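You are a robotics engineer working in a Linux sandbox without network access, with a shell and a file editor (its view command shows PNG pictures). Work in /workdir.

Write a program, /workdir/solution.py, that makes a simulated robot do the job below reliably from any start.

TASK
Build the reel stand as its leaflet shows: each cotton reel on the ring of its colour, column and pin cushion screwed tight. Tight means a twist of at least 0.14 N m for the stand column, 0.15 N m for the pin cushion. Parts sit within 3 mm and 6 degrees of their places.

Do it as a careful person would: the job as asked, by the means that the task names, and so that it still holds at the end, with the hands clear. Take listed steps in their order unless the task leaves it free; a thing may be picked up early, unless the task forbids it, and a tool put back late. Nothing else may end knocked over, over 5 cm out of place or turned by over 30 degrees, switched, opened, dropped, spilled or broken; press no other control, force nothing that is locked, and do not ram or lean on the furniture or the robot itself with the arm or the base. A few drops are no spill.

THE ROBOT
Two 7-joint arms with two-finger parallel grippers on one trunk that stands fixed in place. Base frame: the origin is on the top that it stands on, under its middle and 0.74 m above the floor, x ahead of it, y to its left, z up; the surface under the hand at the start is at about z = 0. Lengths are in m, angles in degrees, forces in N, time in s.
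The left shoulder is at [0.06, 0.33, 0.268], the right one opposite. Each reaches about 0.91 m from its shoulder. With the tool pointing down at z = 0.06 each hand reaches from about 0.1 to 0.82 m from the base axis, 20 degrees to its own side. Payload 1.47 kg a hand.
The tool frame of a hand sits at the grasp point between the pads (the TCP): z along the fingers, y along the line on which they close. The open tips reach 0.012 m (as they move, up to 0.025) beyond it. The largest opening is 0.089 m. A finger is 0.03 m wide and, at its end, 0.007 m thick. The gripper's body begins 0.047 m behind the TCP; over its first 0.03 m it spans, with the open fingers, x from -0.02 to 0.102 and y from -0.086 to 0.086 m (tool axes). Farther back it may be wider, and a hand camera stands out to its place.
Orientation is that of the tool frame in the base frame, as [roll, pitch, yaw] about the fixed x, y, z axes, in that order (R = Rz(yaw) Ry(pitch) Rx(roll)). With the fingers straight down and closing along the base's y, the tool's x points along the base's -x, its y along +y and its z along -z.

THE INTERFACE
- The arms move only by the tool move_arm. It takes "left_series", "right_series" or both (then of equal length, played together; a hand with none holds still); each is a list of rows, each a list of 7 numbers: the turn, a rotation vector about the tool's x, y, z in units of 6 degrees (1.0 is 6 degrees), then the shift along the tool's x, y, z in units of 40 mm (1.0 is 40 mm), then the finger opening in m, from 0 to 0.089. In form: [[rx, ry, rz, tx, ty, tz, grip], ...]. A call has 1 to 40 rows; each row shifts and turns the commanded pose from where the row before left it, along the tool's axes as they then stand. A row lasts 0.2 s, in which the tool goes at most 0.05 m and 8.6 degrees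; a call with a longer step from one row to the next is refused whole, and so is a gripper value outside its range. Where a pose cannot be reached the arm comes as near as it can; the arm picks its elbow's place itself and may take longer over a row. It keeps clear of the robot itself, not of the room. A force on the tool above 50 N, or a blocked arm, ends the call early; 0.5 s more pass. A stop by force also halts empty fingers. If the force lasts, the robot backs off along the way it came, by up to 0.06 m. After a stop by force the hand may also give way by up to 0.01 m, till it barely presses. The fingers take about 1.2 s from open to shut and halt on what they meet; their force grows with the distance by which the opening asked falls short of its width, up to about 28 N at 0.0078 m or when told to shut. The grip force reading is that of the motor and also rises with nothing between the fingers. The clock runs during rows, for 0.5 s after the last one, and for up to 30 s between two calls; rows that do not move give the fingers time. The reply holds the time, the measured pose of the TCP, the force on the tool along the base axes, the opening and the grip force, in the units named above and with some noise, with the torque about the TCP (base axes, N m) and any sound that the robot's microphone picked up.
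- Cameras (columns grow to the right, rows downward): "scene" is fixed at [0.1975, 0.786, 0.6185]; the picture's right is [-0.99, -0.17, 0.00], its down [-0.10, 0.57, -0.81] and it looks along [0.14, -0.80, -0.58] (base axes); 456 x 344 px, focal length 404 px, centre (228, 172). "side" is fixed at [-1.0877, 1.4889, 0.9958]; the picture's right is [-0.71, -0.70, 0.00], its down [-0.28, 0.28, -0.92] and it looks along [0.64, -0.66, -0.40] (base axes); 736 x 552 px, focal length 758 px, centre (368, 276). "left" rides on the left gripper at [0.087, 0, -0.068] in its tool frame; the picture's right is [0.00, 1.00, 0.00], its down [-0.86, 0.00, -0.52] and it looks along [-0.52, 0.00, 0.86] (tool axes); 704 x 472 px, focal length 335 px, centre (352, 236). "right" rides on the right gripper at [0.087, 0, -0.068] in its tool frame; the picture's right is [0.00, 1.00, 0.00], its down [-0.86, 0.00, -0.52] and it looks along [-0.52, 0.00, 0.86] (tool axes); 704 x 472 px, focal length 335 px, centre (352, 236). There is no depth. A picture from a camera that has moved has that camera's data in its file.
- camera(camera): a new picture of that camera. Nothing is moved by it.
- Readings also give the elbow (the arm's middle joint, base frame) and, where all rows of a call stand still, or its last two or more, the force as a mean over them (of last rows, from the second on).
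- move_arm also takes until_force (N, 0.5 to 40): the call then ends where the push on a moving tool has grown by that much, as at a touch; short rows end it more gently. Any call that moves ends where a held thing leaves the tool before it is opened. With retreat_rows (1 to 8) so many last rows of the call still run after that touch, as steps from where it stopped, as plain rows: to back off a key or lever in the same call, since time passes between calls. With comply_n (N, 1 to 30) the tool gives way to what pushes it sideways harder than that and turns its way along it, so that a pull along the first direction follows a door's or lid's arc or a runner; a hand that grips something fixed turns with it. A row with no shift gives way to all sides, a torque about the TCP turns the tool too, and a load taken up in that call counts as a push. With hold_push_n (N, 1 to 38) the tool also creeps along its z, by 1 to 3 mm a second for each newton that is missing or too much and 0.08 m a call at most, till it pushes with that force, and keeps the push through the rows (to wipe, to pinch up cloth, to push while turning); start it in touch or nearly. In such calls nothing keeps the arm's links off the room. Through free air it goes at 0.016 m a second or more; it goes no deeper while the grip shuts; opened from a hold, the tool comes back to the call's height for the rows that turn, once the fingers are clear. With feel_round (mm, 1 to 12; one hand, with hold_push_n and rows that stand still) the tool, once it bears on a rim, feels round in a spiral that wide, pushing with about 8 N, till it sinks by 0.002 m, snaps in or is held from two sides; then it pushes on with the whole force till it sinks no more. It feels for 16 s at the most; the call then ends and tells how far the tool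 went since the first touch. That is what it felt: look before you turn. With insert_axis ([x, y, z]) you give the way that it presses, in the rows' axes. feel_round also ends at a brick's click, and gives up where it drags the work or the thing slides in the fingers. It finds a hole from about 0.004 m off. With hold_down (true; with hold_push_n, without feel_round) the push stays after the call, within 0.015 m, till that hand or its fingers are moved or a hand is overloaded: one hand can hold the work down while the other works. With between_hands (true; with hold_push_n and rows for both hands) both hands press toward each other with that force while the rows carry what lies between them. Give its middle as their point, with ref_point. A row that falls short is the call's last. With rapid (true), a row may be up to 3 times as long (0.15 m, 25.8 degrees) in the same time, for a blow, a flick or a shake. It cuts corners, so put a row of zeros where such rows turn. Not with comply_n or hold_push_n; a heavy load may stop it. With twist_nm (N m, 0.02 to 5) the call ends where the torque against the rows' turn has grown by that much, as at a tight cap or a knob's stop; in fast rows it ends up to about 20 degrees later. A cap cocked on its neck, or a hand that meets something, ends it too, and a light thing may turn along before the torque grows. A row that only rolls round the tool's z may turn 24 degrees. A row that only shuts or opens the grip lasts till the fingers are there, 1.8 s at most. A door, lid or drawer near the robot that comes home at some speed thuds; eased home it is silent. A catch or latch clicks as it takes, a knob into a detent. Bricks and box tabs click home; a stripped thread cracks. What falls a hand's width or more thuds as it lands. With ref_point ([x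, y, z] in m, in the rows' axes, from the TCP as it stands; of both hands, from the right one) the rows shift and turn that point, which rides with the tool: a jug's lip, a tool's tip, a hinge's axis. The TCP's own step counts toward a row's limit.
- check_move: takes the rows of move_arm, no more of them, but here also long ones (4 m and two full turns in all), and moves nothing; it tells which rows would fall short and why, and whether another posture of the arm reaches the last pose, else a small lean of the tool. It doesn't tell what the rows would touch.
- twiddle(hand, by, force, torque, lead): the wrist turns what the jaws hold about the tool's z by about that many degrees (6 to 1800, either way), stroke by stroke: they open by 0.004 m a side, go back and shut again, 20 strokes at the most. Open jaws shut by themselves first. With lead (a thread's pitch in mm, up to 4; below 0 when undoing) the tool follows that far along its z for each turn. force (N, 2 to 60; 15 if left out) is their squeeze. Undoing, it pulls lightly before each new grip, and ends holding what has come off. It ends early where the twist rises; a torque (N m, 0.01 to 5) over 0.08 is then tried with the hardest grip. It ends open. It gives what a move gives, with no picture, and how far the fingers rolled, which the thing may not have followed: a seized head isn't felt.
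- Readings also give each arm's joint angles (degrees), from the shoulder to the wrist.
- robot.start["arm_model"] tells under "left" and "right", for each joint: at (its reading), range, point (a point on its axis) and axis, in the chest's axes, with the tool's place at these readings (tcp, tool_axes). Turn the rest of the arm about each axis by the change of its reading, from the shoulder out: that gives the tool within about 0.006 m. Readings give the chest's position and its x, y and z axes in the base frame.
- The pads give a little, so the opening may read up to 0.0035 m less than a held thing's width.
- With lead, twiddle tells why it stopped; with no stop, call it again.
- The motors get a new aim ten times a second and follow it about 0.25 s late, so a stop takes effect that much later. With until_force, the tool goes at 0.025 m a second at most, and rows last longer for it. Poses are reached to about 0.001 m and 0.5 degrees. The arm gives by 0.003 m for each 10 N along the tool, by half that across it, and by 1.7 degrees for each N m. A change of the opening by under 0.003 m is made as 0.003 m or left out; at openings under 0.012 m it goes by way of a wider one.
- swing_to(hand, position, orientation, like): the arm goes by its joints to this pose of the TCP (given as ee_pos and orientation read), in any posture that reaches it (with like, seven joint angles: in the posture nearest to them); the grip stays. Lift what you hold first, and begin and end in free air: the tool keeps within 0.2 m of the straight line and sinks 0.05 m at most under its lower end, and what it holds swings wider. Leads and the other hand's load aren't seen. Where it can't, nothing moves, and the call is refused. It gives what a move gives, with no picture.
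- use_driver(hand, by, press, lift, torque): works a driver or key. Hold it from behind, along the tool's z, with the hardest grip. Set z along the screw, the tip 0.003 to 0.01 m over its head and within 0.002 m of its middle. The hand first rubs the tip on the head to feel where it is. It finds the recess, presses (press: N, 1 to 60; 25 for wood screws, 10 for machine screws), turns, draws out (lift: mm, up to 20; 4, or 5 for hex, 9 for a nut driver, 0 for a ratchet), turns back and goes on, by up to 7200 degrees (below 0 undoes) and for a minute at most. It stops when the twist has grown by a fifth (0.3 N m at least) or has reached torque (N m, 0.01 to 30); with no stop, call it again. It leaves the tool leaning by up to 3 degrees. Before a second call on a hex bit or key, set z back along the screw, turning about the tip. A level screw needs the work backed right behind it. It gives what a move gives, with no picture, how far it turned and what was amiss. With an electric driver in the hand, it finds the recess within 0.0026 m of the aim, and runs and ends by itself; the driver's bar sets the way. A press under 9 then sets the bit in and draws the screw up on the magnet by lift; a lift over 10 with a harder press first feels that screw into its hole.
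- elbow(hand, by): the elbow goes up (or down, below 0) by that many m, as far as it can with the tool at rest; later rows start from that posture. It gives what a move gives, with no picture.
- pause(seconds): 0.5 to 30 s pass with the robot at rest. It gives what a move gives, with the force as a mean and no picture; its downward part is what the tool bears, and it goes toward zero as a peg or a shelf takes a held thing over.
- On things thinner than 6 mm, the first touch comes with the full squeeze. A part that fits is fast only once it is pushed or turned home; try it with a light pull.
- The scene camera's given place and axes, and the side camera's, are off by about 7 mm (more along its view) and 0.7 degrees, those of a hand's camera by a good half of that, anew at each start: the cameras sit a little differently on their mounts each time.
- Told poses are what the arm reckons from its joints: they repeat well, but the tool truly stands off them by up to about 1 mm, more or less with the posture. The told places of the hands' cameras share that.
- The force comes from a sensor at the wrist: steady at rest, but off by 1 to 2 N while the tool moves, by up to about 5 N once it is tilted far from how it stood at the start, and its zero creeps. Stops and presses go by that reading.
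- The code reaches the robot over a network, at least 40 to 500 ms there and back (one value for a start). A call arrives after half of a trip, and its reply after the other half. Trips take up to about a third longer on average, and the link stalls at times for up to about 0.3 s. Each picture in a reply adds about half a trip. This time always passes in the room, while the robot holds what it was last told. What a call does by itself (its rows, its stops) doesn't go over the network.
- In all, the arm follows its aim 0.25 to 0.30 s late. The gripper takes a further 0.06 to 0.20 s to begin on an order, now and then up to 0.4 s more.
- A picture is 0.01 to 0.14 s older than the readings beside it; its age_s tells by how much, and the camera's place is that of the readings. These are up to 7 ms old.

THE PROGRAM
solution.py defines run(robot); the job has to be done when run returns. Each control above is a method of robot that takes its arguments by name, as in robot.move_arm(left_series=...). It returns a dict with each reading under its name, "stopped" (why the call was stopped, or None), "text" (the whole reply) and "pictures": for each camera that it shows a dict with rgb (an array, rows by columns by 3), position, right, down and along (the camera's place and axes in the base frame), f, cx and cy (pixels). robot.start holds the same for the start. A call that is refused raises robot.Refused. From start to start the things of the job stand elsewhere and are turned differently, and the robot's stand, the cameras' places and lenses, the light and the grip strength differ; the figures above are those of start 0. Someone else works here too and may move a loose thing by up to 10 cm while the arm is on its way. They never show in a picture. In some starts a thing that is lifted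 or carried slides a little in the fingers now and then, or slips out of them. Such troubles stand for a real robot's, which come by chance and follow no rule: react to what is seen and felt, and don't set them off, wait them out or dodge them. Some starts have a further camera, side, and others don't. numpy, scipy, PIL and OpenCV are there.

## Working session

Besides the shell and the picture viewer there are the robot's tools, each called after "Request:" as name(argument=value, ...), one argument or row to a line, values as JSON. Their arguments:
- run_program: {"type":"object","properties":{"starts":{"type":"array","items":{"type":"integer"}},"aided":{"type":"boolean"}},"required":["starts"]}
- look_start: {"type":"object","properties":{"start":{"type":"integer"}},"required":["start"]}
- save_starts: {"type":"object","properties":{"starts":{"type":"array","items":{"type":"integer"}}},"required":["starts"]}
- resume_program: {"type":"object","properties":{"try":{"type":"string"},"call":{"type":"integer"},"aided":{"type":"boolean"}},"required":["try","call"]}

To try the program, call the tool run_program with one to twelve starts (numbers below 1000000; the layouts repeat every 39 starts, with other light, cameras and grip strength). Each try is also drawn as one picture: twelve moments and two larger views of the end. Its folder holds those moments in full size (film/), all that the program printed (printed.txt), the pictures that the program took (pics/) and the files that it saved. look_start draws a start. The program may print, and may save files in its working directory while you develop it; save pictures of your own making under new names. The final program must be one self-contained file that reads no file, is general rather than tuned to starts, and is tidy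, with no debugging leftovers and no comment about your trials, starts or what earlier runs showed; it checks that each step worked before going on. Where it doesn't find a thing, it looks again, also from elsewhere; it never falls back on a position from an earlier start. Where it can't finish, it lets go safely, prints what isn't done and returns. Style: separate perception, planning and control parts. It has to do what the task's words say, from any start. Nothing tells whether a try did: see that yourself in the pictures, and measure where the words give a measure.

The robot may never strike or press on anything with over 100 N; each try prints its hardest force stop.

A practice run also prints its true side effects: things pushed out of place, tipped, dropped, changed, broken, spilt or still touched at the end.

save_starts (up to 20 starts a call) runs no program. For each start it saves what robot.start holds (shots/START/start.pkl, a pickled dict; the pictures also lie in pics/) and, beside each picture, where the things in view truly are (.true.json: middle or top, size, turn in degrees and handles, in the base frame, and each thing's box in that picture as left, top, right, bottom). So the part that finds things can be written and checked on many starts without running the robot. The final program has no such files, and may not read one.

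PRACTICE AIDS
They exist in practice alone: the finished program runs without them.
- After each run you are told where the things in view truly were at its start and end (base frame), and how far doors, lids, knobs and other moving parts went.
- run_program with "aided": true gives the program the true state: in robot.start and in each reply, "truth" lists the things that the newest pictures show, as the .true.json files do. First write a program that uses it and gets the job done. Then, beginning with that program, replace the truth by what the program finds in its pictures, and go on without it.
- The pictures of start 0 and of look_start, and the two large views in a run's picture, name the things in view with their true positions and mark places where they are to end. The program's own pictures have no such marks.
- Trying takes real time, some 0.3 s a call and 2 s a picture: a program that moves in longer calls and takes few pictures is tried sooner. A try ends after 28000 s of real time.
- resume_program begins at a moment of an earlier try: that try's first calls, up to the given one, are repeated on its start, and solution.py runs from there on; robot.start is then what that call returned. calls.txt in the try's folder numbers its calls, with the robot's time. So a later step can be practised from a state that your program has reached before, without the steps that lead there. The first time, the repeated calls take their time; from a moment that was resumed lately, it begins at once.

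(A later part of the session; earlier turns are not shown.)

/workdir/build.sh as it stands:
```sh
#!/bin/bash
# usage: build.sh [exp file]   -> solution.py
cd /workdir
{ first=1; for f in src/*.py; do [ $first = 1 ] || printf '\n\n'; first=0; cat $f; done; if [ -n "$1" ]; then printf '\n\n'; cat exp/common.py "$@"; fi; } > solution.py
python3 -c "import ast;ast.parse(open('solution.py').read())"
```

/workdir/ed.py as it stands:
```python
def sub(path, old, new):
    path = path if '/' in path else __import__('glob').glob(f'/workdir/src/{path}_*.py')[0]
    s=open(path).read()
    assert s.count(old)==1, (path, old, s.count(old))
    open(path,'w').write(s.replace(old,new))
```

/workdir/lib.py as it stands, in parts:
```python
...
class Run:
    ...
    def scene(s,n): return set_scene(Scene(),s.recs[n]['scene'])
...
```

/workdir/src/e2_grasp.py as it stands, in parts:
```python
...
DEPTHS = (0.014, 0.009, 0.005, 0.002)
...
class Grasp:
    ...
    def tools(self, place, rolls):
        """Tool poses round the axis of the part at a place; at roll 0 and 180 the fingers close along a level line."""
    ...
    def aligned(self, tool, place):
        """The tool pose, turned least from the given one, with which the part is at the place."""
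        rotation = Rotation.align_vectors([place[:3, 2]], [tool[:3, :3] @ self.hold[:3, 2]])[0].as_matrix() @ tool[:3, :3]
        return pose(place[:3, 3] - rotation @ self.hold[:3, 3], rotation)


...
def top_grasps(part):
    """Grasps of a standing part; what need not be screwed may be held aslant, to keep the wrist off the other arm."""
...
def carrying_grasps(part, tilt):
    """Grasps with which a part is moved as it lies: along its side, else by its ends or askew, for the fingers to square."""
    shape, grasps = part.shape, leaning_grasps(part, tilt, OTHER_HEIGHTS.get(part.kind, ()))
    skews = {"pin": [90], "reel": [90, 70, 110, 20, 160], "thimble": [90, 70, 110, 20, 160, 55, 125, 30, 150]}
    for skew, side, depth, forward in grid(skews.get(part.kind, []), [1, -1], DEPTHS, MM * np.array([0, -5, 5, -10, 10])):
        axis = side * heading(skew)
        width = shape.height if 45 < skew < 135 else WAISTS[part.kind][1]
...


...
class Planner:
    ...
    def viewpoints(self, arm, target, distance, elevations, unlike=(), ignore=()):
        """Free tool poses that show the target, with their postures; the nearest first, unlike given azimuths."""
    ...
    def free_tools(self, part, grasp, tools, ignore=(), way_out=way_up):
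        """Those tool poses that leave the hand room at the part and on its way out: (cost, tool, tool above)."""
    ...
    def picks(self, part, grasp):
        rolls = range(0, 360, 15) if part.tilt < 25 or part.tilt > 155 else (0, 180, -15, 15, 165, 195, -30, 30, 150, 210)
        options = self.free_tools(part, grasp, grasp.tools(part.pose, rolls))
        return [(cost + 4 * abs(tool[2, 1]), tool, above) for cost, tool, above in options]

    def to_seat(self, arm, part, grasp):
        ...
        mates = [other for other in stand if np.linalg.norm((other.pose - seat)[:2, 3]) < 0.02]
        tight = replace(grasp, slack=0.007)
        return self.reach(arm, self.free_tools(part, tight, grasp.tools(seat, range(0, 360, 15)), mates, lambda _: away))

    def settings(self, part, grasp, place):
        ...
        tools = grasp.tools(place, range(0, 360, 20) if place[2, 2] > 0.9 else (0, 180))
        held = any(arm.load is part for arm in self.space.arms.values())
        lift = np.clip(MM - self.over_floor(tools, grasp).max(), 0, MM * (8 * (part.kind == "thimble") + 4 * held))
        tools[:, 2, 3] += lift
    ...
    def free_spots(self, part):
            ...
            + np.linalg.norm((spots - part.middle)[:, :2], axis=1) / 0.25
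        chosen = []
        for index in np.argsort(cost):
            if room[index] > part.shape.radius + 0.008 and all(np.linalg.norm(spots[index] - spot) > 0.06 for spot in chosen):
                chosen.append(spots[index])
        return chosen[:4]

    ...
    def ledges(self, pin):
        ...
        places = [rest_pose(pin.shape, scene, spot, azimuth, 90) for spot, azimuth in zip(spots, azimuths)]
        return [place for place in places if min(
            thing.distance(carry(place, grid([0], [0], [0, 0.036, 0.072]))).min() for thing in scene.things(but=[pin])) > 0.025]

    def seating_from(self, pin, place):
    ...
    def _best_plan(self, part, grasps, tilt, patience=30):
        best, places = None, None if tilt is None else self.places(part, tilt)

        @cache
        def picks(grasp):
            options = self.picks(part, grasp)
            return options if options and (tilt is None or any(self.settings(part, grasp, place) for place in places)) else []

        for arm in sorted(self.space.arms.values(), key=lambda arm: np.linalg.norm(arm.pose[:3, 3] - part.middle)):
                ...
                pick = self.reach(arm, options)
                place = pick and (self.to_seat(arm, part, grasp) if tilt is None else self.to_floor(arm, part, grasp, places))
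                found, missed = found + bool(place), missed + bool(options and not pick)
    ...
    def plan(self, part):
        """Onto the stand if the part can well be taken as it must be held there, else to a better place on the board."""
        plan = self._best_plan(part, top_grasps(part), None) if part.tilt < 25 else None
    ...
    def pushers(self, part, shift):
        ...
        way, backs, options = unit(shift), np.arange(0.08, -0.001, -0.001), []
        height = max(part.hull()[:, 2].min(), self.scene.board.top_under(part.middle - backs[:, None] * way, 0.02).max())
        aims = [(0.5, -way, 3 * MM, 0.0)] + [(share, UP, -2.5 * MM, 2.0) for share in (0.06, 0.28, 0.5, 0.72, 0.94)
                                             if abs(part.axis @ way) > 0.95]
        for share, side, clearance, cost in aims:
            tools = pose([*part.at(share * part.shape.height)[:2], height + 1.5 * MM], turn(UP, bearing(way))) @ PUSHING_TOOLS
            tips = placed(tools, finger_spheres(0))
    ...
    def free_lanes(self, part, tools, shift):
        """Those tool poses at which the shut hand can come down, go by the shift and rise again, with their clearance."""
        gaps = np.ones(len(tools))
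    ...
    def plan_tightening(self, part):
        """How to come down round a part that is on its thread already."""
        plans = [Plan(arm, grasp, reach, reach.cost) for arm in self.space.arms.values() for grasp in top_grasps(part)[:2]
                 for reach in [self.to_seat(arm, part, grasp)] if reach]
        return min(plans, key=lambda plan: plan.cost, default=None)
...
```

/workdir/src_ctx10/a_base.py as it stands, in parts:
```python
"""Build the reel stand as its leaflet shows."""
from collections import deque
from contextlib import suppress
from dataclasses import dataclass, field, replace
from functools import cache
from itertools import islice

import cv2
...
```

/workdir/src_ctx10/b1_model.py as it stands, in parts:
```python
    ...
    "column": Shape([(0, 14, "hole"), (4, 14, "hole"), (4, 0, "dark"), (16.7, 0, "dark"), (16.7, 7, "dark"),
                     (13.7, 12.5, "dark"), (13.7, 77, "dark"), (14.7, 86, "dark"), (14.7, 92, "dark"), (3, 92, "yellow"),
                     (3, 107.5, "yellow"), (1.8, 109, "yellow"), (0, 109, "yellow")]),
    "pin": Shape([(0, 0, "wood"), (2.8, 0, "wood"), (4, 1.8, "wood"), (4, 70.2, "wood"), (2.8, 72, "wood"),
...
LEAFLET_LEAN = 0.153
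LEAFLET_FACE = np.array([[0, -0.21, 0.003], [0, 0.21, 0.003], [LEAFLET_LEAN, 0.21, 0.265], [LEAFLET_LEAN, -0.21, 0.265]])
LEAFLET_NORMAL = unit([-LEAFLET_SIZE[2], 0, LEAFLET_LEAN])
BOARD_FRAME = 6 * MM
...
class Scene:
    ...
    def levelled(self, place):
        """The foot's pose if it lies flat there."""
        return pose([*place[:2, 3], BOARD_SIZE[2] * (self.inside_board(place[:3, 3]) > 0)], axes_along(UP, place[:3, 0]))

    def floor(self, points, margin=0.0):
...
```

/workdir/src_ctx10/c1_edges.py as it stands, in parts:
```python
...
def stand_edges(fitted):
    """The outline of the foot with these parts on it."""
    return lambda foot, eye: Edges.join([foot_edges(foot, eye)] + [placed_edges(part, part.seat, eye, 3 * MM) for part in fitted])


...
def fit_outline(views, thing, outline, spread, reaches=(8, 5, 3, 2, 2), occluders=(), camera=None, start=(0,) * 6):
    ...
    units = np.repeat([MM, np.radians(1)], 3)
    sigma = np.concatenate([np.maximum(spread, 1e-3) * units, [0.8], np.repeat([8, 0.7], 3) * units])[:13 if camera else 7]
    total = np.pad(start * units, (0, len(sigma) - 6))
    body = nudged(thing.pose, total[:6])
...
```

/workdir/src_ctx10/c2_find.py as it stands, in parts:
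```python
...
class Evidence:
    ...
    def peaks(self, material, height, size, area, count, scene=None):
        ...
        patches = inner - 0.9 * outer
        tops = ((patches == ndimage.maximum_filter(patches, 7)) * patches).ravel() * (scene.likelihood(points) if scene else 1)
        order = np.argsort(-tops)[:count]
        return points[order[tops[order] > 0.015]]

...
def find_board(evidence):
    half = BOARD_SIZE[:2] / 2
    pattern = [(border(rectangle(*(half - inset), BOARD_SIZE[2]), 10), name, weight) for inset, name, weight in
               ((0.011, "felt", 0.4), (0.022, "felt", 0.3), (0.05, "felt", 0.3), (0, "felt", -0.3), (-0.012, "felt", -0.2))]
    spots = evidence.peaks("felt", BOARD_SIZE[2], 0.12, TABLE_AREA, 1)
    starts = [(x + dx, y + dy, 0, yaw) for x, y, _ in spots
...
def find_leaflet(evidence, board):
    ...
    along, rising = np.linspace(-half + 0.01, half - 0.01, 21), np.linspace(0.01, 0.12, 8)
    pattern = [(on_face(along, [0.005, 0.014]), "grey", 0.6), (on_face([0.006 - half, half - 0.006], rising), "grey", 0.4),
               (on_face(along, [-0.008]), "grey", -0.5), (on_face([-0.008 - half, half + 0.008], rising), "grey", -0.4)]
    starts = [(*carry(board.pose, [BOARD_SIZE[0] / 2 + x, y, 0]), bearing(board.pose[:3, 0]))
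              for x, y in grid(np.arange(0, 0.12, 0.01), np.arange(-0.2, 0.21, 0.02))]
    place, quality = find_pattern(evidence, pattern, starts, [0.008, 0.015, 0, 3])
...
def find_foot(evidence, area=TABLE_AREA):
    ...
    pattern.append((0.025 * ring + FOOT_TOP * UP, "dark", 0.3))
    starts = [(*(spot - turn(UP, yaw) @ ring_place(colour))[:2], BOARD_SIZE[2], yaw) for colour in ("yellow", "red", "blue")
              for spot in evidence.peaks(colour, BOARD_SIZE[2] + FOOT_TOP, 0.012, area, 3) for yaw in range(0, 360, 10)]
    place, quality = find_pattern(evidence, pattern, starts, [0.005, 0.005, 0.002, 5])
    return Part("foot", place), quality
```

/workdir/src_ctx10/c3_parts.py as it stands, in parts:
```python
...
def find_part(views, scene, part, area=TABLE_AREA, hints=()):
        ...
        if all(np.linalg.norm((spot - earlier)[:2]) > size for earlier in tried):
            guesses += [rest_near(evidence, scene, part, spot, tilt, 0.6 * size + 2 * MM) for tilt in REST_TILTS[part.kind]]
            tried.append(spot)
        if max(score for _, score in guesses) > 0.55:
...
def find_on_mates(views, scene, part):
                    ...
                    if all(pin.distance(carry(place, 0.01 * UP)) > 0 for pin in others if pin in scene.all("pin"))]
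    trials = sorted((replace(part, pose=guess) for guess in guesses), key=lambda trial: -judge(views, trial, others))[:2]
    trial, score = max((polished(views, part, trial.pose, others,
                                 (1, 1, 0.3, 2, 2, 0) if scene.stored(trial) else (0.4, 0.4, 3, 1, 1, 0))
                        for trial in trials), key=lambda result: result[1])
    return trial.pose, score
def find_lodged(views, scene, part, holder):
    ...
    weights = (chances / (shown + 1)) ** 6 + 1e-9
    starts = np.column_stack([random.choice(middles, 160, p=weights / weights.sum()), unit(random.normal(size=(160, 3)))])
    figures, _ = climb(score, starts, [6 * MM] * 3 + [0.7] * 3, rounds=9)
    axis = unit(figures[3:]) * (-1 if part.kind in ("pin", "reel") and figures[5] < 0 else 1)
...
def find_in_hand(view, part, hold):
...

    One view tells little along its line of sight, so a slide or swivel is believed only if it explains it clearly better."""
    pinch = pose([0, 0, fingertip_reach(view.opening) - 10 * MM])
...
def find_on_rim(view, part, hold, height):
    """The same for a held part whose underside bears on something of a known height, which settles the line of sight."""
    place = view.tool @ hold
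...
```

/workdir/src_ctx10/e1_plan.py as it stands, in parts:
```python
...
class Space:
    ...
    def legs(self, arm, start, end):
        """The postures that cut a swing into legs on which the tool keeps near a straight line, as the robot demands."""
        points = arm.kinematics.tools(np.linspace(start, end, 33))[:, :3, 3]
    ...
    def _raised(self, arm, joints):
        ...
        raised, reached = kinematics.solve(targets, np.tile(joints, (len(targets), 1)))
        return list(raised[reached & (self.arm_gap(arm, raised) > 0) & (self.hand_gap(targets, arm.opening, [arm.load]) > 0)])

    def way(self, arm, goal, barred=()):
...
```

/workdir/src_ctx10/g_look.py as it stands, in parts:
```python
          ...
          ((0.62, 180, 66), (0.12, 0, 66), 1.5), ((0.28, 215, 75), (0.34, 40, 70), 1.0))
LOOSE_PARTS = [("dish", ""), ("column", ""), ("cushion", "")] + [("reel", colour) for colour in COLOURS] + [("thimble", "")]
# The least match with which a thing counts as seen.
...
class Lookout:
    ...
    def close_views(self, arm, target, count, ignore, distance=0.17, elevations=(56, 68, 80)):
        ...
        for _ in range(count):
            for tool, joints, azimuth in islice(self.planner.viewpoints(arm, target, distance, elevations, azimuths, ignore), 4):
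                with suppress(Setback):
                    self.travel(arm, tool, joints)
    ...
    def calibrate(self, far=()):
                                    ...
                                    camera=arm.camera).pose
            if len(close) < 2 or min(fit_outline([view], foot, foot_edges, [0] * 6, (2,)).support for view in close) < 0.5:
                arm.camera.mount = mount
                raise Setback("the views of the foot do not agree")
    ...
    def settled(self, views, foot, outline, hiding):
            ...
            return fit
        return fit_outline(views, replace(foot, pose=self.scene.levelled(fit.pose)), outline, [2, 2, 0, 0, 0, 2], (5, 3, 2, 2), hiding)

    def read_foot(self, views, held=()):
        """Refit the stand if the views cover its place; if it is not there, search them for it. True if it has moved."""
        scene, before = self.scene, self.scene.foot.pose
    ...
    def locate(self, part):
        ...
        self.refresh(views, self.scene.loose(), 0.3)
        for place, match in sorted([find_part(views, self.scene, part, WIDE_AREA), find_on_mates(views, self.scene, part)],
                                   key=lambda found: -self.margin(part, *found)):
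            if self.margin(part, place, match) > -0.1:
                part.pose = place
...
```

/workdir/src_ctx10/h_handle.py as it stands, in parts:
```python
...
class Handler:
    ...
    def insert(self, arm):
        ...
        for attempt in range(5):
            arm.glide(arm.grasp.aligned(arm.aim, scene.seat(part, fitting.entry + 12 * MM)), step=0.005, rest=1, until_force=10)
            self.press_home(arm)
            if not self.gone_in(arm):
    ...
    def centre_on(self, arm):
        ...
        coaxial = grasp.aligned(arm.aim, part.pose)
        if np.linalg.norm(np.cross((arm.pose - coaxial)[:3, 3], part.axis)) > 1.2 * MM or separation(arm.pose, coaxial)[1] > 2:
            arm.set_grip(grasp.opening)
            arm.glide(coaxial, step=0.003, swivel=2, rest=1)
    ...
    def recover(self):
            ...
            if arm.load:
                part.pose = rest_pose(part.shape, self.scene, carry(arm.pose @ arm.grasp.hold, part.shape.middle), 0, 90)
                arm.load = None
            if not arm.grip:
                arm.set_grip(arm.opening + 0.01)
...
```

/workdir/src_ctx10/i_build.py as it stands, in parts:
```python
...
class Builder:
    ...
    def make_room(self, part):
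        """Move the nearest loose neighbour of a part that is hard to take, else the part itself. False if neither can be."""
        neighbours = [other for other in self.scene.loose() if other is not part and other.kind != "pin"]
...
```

```bash
cd /workdir && export OMP_NUM_THREADS=1 OPENBLAS_NUM_THREADS=1 && cat > a_edit.py <<'E'
from ed import sub
sub('b1','''                     (13.7, 12.5, "dark"), (13.7, 77, "dark"), (14.7, 86, "dark"), (14.7, 92, "dark"), (3, 92, "yellow"),
                     (3, 107.5, "yellow"), (1.8, 109, "yellow"), (0, 109, "yellow")]),''','''                     (13.7, 12.5, "dark"), (13.7, 77, "dark"), (14.7, 86, "dark"), (14.7, 92, "dark"),
                     (3, 92, "yellow"), (3, 107.5, "yellow"), (1.8, 109, "yellow"), (0, 109, "yellow")]),''')
sub('b1','''[0, 0.21, 0.003], [LEAFLET_LEAN''','''[0, 0.21, 0.003],
                         [LEAFLET_LEAN''')
sub('b1','''        return pose([*place[:2, 3], BOARD_SIZE[2] * (self.inside_board(place[:3, 3]) > 0)], axes_along(UP, place[:3, 0]))
''','''        height = BOARD_SIZE[2] * (self.inside_board(place[:3, 3]) > 0)
        return pose([*place[:2, 3], height], axes_along(UP, place[:3, 0]))
''')
sub('c1','''[foot_edges(foot, eye)] + [placed_edges''','''[foot_edges(foot, eye)]
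                                        + [placed_edges''')
sub('c1','''    sigma = np.concatenate([np.maximum(spread, 1e-3) * units, [0.8], np.repeat([8, 0.7], 3) * units])[:13 if camera else 7]
''','''    sigma = np.concatenate([np.maximum(spread, 1e-3) * units, [0.8], np.repeat([8, 0.7], 3) * units if camera else []])
''')
sub('c2','''        tops = ((patches == ndimage.maximum_filter(patches, 7)) * patches).ravel() * (scene.likelihood(points) if scene else 1)
''','''        tops = ((patches == ndimage.maximum_filter(patches, 7)) * patches).ravel()
        tops *= scene.likelihood(points) if scene else 1
''')
sub('c2','''    pattern = [(border(rectangle(*(half - inset), BOARD_SIZE[2]), 10), name, weight) for inset, name, weight in
               ((0.011, "felt", 0.4), (0.022, "felt", 0.3), (0.05, "felt", 0.3), (0, "felt", -0.3), (-0.012, "felt", -0.2))]
''','''    pattern = [(border(rectangle(*(half - inset), BOARD_SIZE[2]), 10), "felt", weight)
               for inset, weight in ((0.011, 0.4), (0.022, 0.3), (0.05, 0.3), (0, -0.3), (-0.012, -0.2))]
''')
sub('c2','''"grey", 0.6), (on_face([0.006 - half, half - 0.006], rising), "grey", 0.4),
               (on_face(along, [-0.008]), "grey", -0.5), (on_face(''','''"grey", 0.6),
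               (on_face([0.006 - half, half - 0.006], rising), "grey", 0.4),
               (on_face(along, [-0.008]), "grey", -0.5),
               (on_face(''')
sub('c2','''BOARD_SIZE[2], yaw) for colour in ("yellow", "red", "blue")
              for spot in evidence.peaks(colour, BOARD_SIZE[2] + FOOT_TOP, 0.012, area, 3) for yaw in range(0, 360, 10)]
''','''BOARD_SIZE[2], yaw)
              for colour in ("yellow", "red", "blue")
              for spot in evidence.peaks(colour, BOARD_SIZE[2] + FOOT_TOP, 0.012, area, 3) for yaw in range(0, 360, 10)]
''')
sub('c3','''0.6 * size + 2 * MM) for tilt in''','''0.6 * size + 2 * MM)
                        for tilt in''')
sub('c3','''    trials = sorted((replace(part, pose=guess) for guess in guesses), key=lambda trial: -judge(views, trial, others))[:2]
''','''    trials = sorted((replace(part, pose=guess) for guess in guesses), key=lambda trial: -judge(views, trial, others))
''')
sub('c3','''                        for trial in trials), key''','''                        for trial in trials[:2]), key''')
sub('c3','''p=weights / weights.sum()), unit(''','''p=weights / weights.sum()),
                              unit(''')
sub('c3','''so a slide or swivel is believed only if it explains it clearly better."""''','''so a slide or swivel is believed only if it fits clearly better."""''')
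sub('c3','''"""The same for a held part whose underside bears on something of a known height, which settles the line of sight."""''','''"""The same for a held part that bears on something of a known height, which settles the line of sight."""''')
sub('e1','''"""The postures that cut a swing into legs on which the tool keeps near a straight line, as the robot demands."""''','''"""Postures that cut a swing into legs on which the tool keeps near a straight line, as the robot demands."""''')
sub('e1','''        return list(raised[reached & (self.arm_gap(arm, raised) > 0) & (self.hand_gap(targets, arm.opening, [arm.load]) > 0)])
''','''        free = (self.arm_gap(arm, raised) > 0) & (self.hand_gap(targets, arm.opening, [arm.load]) > 0)
        return list(raised[reached & free])
''')
sub('e2','''        rotation = Rotation.align_vectors([place[:3, 2]], [tool[:3, :3] @ self.hold[:3, 2]])[0].as_matrix() @ tool[:3, :3]
''','''        swivel, _ = Rotation.align_vectors([place[:3, 2]], [tool[:3, :3] @ self.hold[:3, 2]])
        rotation = swivel.as_matrix() @ tool[:3, :3]
''')
sub('e2','''"""Grasps with which a part is moved as it lies: along its side, else by its ends or askew, for the fingers to square."""''','''"""Grasps to move a part as it lies: along its side, else by its ends or askew, for the fingers to square."""''')
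sub('e2','''    for skew, side, depth, forward in grid(skews.get(part.kind, []), [1, -1], DEPTHS, MM * np.array([0, -5, 5, -10, 10])):
''','''    forwards = MM * np.array([0, -5, 5, -10, 10])
    for skew, side, depth, forward in grid(skews.get(part.kind, []), [1, -1], DEPTHS, forwards):
''')
sub('e2','''        rolls = range(0, 360, 15) if part.tilt < 25 or part.tilt > 155 else (0, 180, -15, 15, 165, 195, -30, 30, 150, 210)
''','''        rolls = (0, 180, -15, 15, 165, 195, -30, 30, 150, 210) if 25 <= part.tilt <= 155 else range(0, 360, 15)
''')
sub('e2','''        tight = replace(grasp, slack=0.007)
        return self.reach(arm, self.free_tools(part, tight, grasp.tools(seat, range(0, 360, 15)), mates, lambda _: away))
''','''        tools = grasp.tools(seat, range(0, 360, 15))
        return self.reach(arm, self.free_tools(part, replace(grasp, slack=0.007), tools, mates, lambda _: away))
''')
sub('e2','''        chosen = []
        for index in np.argsort(cost):
            if room[index] > part.shape.radius + 0.008 and all(np.linalg.norm(spots[index] - spot) > 0.06 for spot in chosen):
                chosen.append(spots[index])
''','''        chosen, roomy = [], room > part.shape.radius + 0.008
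        for index in np.argsort(cost):
            if roomy[index] and all(np.linalg.norm(spots[index] - spot) > 0.06 for spot in chosen):
                chosen.append(spots[index])
''')
sub('e2','''        return [place for place in places if min(
            thing.distance(carry(place, grid([0], [0], [0, 0.036, 0.072]))).min() for thing in scene.things(but=[pin])) > 0.025]
''','''        core = np.linspace(0 * UP, pin.shape.height * UP, 3)
        return [place for place in places
                if min(thing.distance(carry(place, core)).min() for thing in scene.things(but=[pin])) > 0.025]
''')
sub('e2','''            return options if options and (tilt is None or any(self.settings(part, grasp, place) for place in places)) else []
''','''            useful = options and (tilt is None or any(self.settings(part, grasp, place) for place in places))
            return options if useful else []
''')
sub('e2','''if tilt is None else self.to_floor(arm, part, grasp, places))''','''if tilt is None
                                  else self.to_floor(arm, part, grasp, places))''')
sub('e2','''"""Onto the stand if the part can well be taken as it must be held there, else to a better place on the board."""''','''"""Onto the stand if the part can well be taken as it must be held there, else to a better place first."""''')
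sub('e2','''        height = max(part.hull()[:, 2].min(), self.scene.board.top_under(part.middle - backs[:, None] * way, 0.02).max())
''','''        behind = part.middle - backs[:, None] * way
        height = max(part.hull()[:, 2].min(), self.scene.board.top_under(behind, 0.02).max()) + 1.5 * MM
''')
sub('e2','''[:2], height + 1.5 * MM], turn(UP''','''[:2], height], turn(UP''')
sub('e2','''"""Those tool poses at which the shut hand can come down, go by the shift and rise again, with their clearance."""''','''"""Those tool poses at which the shut hand can come down, go by the shift and rise, with their clearance."""''')
sub('e2','''for arm in self.space.arms.values() for grasp in top_grasps(part)[:2]
                 for reach in''','''for arm in self.space.arms.values()
                 for grasp in top_grasps(part)[:2] for reach in''')
sub('g','''LOOSE_PARTS = [("dish", ""), ("column", ""), ("cushion", "")] + [("reel", colour) for colour in COLOURS] + [("thimble", "")]''','''LOOSE_PARTS = [("dish", ""), ("column", ""), ("cushion", ""), *(("reel", each) for each in COLOURS), ("thimble", "")]''')
sub('g','''            for tool, joints, azimuth in islice(self.planner.viewpoints(arm, target, distance, elevations, azimuths, ignore), 4):
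''','''            viewpoints = self.planner.viewpoints(arm, target, distance, elevations, azimuths, ignore)
            for tool, joints, azimuth in islice(viewpoints, 4):
''')
sub('g','''            if len(close) < 2 or min(fit_outline([view], foot, foot_edges, [0] * 6, (2,)).support for view in close) < 0.5:
''','''            supports = [fit_outline([view], foot, foot_edges, [0] * 6, (2,)).support for view in close]
            if len(close) < 2 or min(supports) < 0.5:
''')
sub('g','''        return fit_outline(views, replace(foot, pose=self.scene.levelled(fit.pose)), outline, [2, 2, 0, 0, 0, 2], (5, 3, 2, 2), hiding)
''','''        flat = replace(foot, pose=self.scene.levelled(fit.pose))
        return fit_outline(views, flat, outline, [2, 2, 0, 0, 0, 2], (5, 3, 2, 2), hiding)
''')
sub('g','''"""Refit the stand if the views cover its place; if it is not there, search them for it. True if it has moved."""''','''"""Refit the stand if the views cover its place, or search them if it is not there. True if it has moved."""''')
sub('g','''        for place, match in sorted([find_part(views, self.scene, part, WIDE_AREA), find_on_mates(views, self.scene, part)],
                                   key=lambda found: -self.margin(part, *found)):
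''','''        finds = [find_part(views, self.scene, part, WIDE_AREA), find_on_mates(views, self.scene, part)]
        for place, match in sorted(finds, key=lambda found: -self.margin(part, *found)):
''')
sub('h','''            arm.glide(arm.grasp.aligned(arm.aim, scene.seat(part, fitting.entry + 12 * MM)), step=0.005, rest=1, until_force=10)
''','''            over_mate = arm.grasp.aligned(arm.aim, scene.seat(part, fitting.entry + 12 * MM))
            arm.glide(over_mate, step=0.005, rest=1, until_force=10)
''')
sub('h','''        if np.linalg.norm(np.cross((arm.pose - coaxial)[:3, 3], part.axis)) > 1.2 * MM or separation(arm.pose, coaxial)[1] > 2:
''','''        off_axis = np.linalg.norm(np.cross((arm.pose - coaxial)[:3, 3], part.axis))
        if off_axis > 1.2 * MM or separation(arm.pose, coaxial)[1] > 2:
''')
sub('h','''                part.pose = rest_pose(part.shape, self.scene, carry(arm.pose @ arm.grasp.hold, part.shape.middle), 0, 90)
                arm.load = None
''','''                last_seen = carry(arm.pose @ arm.grasp.hold, part.shape.middle)
                part.pose, arm.load = rest_pose(part.shape, self.scene, last_seen, 0, 90), None
''')
sub('i','''"""Move the nearest loose neighbour of a part that is hard to take, else the part itself. False if neither can be."""''','''"""Move the nearest loose neighbour of a part that is hard to take, else the part. False if neither can be."""''')
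sub('a','''"""Build the reel stand as its leaflet shows."""
''','''"""Build the reel stand as its leaflet shows.

The hands' cameras find every part by its colours and its outline. Each part is then looked at closely, stood
upright if need be, and fitted in the leaflet's order: column, pins, reels, thimble, dish, pin cushion.
The file goes from the models of hand and parts through perception and planning to control.
"""
''')
E
python3 a_edit.py && ./build.sh && awk 'length>120{print FILENAME":"FNR":"$0}' src/*.py; (timeout 500 python3 dry3.py 0 3 6 15 19 23 36 > dryA.txt 2>&1 &  timeout 500 python3 dry3.py 1 12 18 24 28 37 38 > dryB.txt 2>&1; wait); cat dryA.txt dryB.txt | cut -c1-160
```

```text
layout 0 runs/024_start585 shift [0.016 0.    0.   ]
   missing [] swings 87 t 14
layout 3 runs/024_start588 shift None
   plan column [0.464  0.046  0.0244] 90 -> 90 right cost 3.5 (g 1.2 pick 1.4) lean 90 t 3.2
   missing [] swings 103 t 30
layout 6 runs/024_start591 shift None
   missing [] swings 110 t 37
layout 15 runs/024_start600 shift None
   plan cushion [ 0.1663 -0.3759  0.0241] 63 -> 70 right cost 3.6 (g 0.8 pick 1.8) lean 97 t 3.4
   missing [] swings 98 t 22
layout 19 runs/019_start19 shift None
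   plan column [0.5303 0.0724 0.0164] 92 -> 90 right cost 4.6 (g 0.6 pick 3.4) lean 91 t 2.9
   plan thimble [ 0.2684 -0.458   0.0203] 1 -> None right cost 9.2 (g 1.9 pick 2.4) lean 12 t 7.7
   missing [] swings 101 t 37
layout 23 runs/017_start23 shift None
   missing [] swings 96 t 21
layout 36 runs/019_start36 shift None
   plan thimble [ 0.4917 -0.1102  0.0102] 89 -> 90 right cost 4.2 (g 1.6 pick 2.2) lean 90 t 2.3
   missing [] swings 97 t 17
layout 1 runs/027_start508 shift None
   plan pin for the red ring [ 0.408  -0.0746  0.0128] 90 -> 90 left cost 11.0 (g 3.4 pick 6.4) lean 90 t 7.9
   missing [] swings 82 t 31
layout 12 runs/028_start597 shift None
   missing [] swings 21 t 4
layout 18 runs/017_start18 shift None
   missing [] swings 120 t 25
layout 24 runs/019_start24 shift None
   plan column [0.1753 0.027  0.024 ] 91 -> 90 left cost 7.6 (g 1.3 pick 6.0) lean 106 t 3.6
   missing [] swings 108 t 21
layout 28 runs/019_start28 shift [0.02 0.   0.  ]
   missing [] swings 83 t 19
layout 37 runs/026_start505 shift None
   plan cushion [ 0.0428 -0.21    0.0245] 70 -> 0 right cost 9.6 (g 1.4 pick 7.3) lean 65 t 4.7
   missing [] swings 80 t 23
layout 38 runs/021_start428 shift None
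   missing [] swings 104 t 22
```

```bash
cd /workdir && ./build.sh && rm -rf src_ctx10 && cp -r src src_ctx10 && cp solution.py plain_030.py && grep -c "" solution.py && grep -n "open(\|pickle\|log.txt\|truth" solution.py; md5sum solution.py
```

```text
2785
39411192a91a634f7055901e4f236444  solution.py
```

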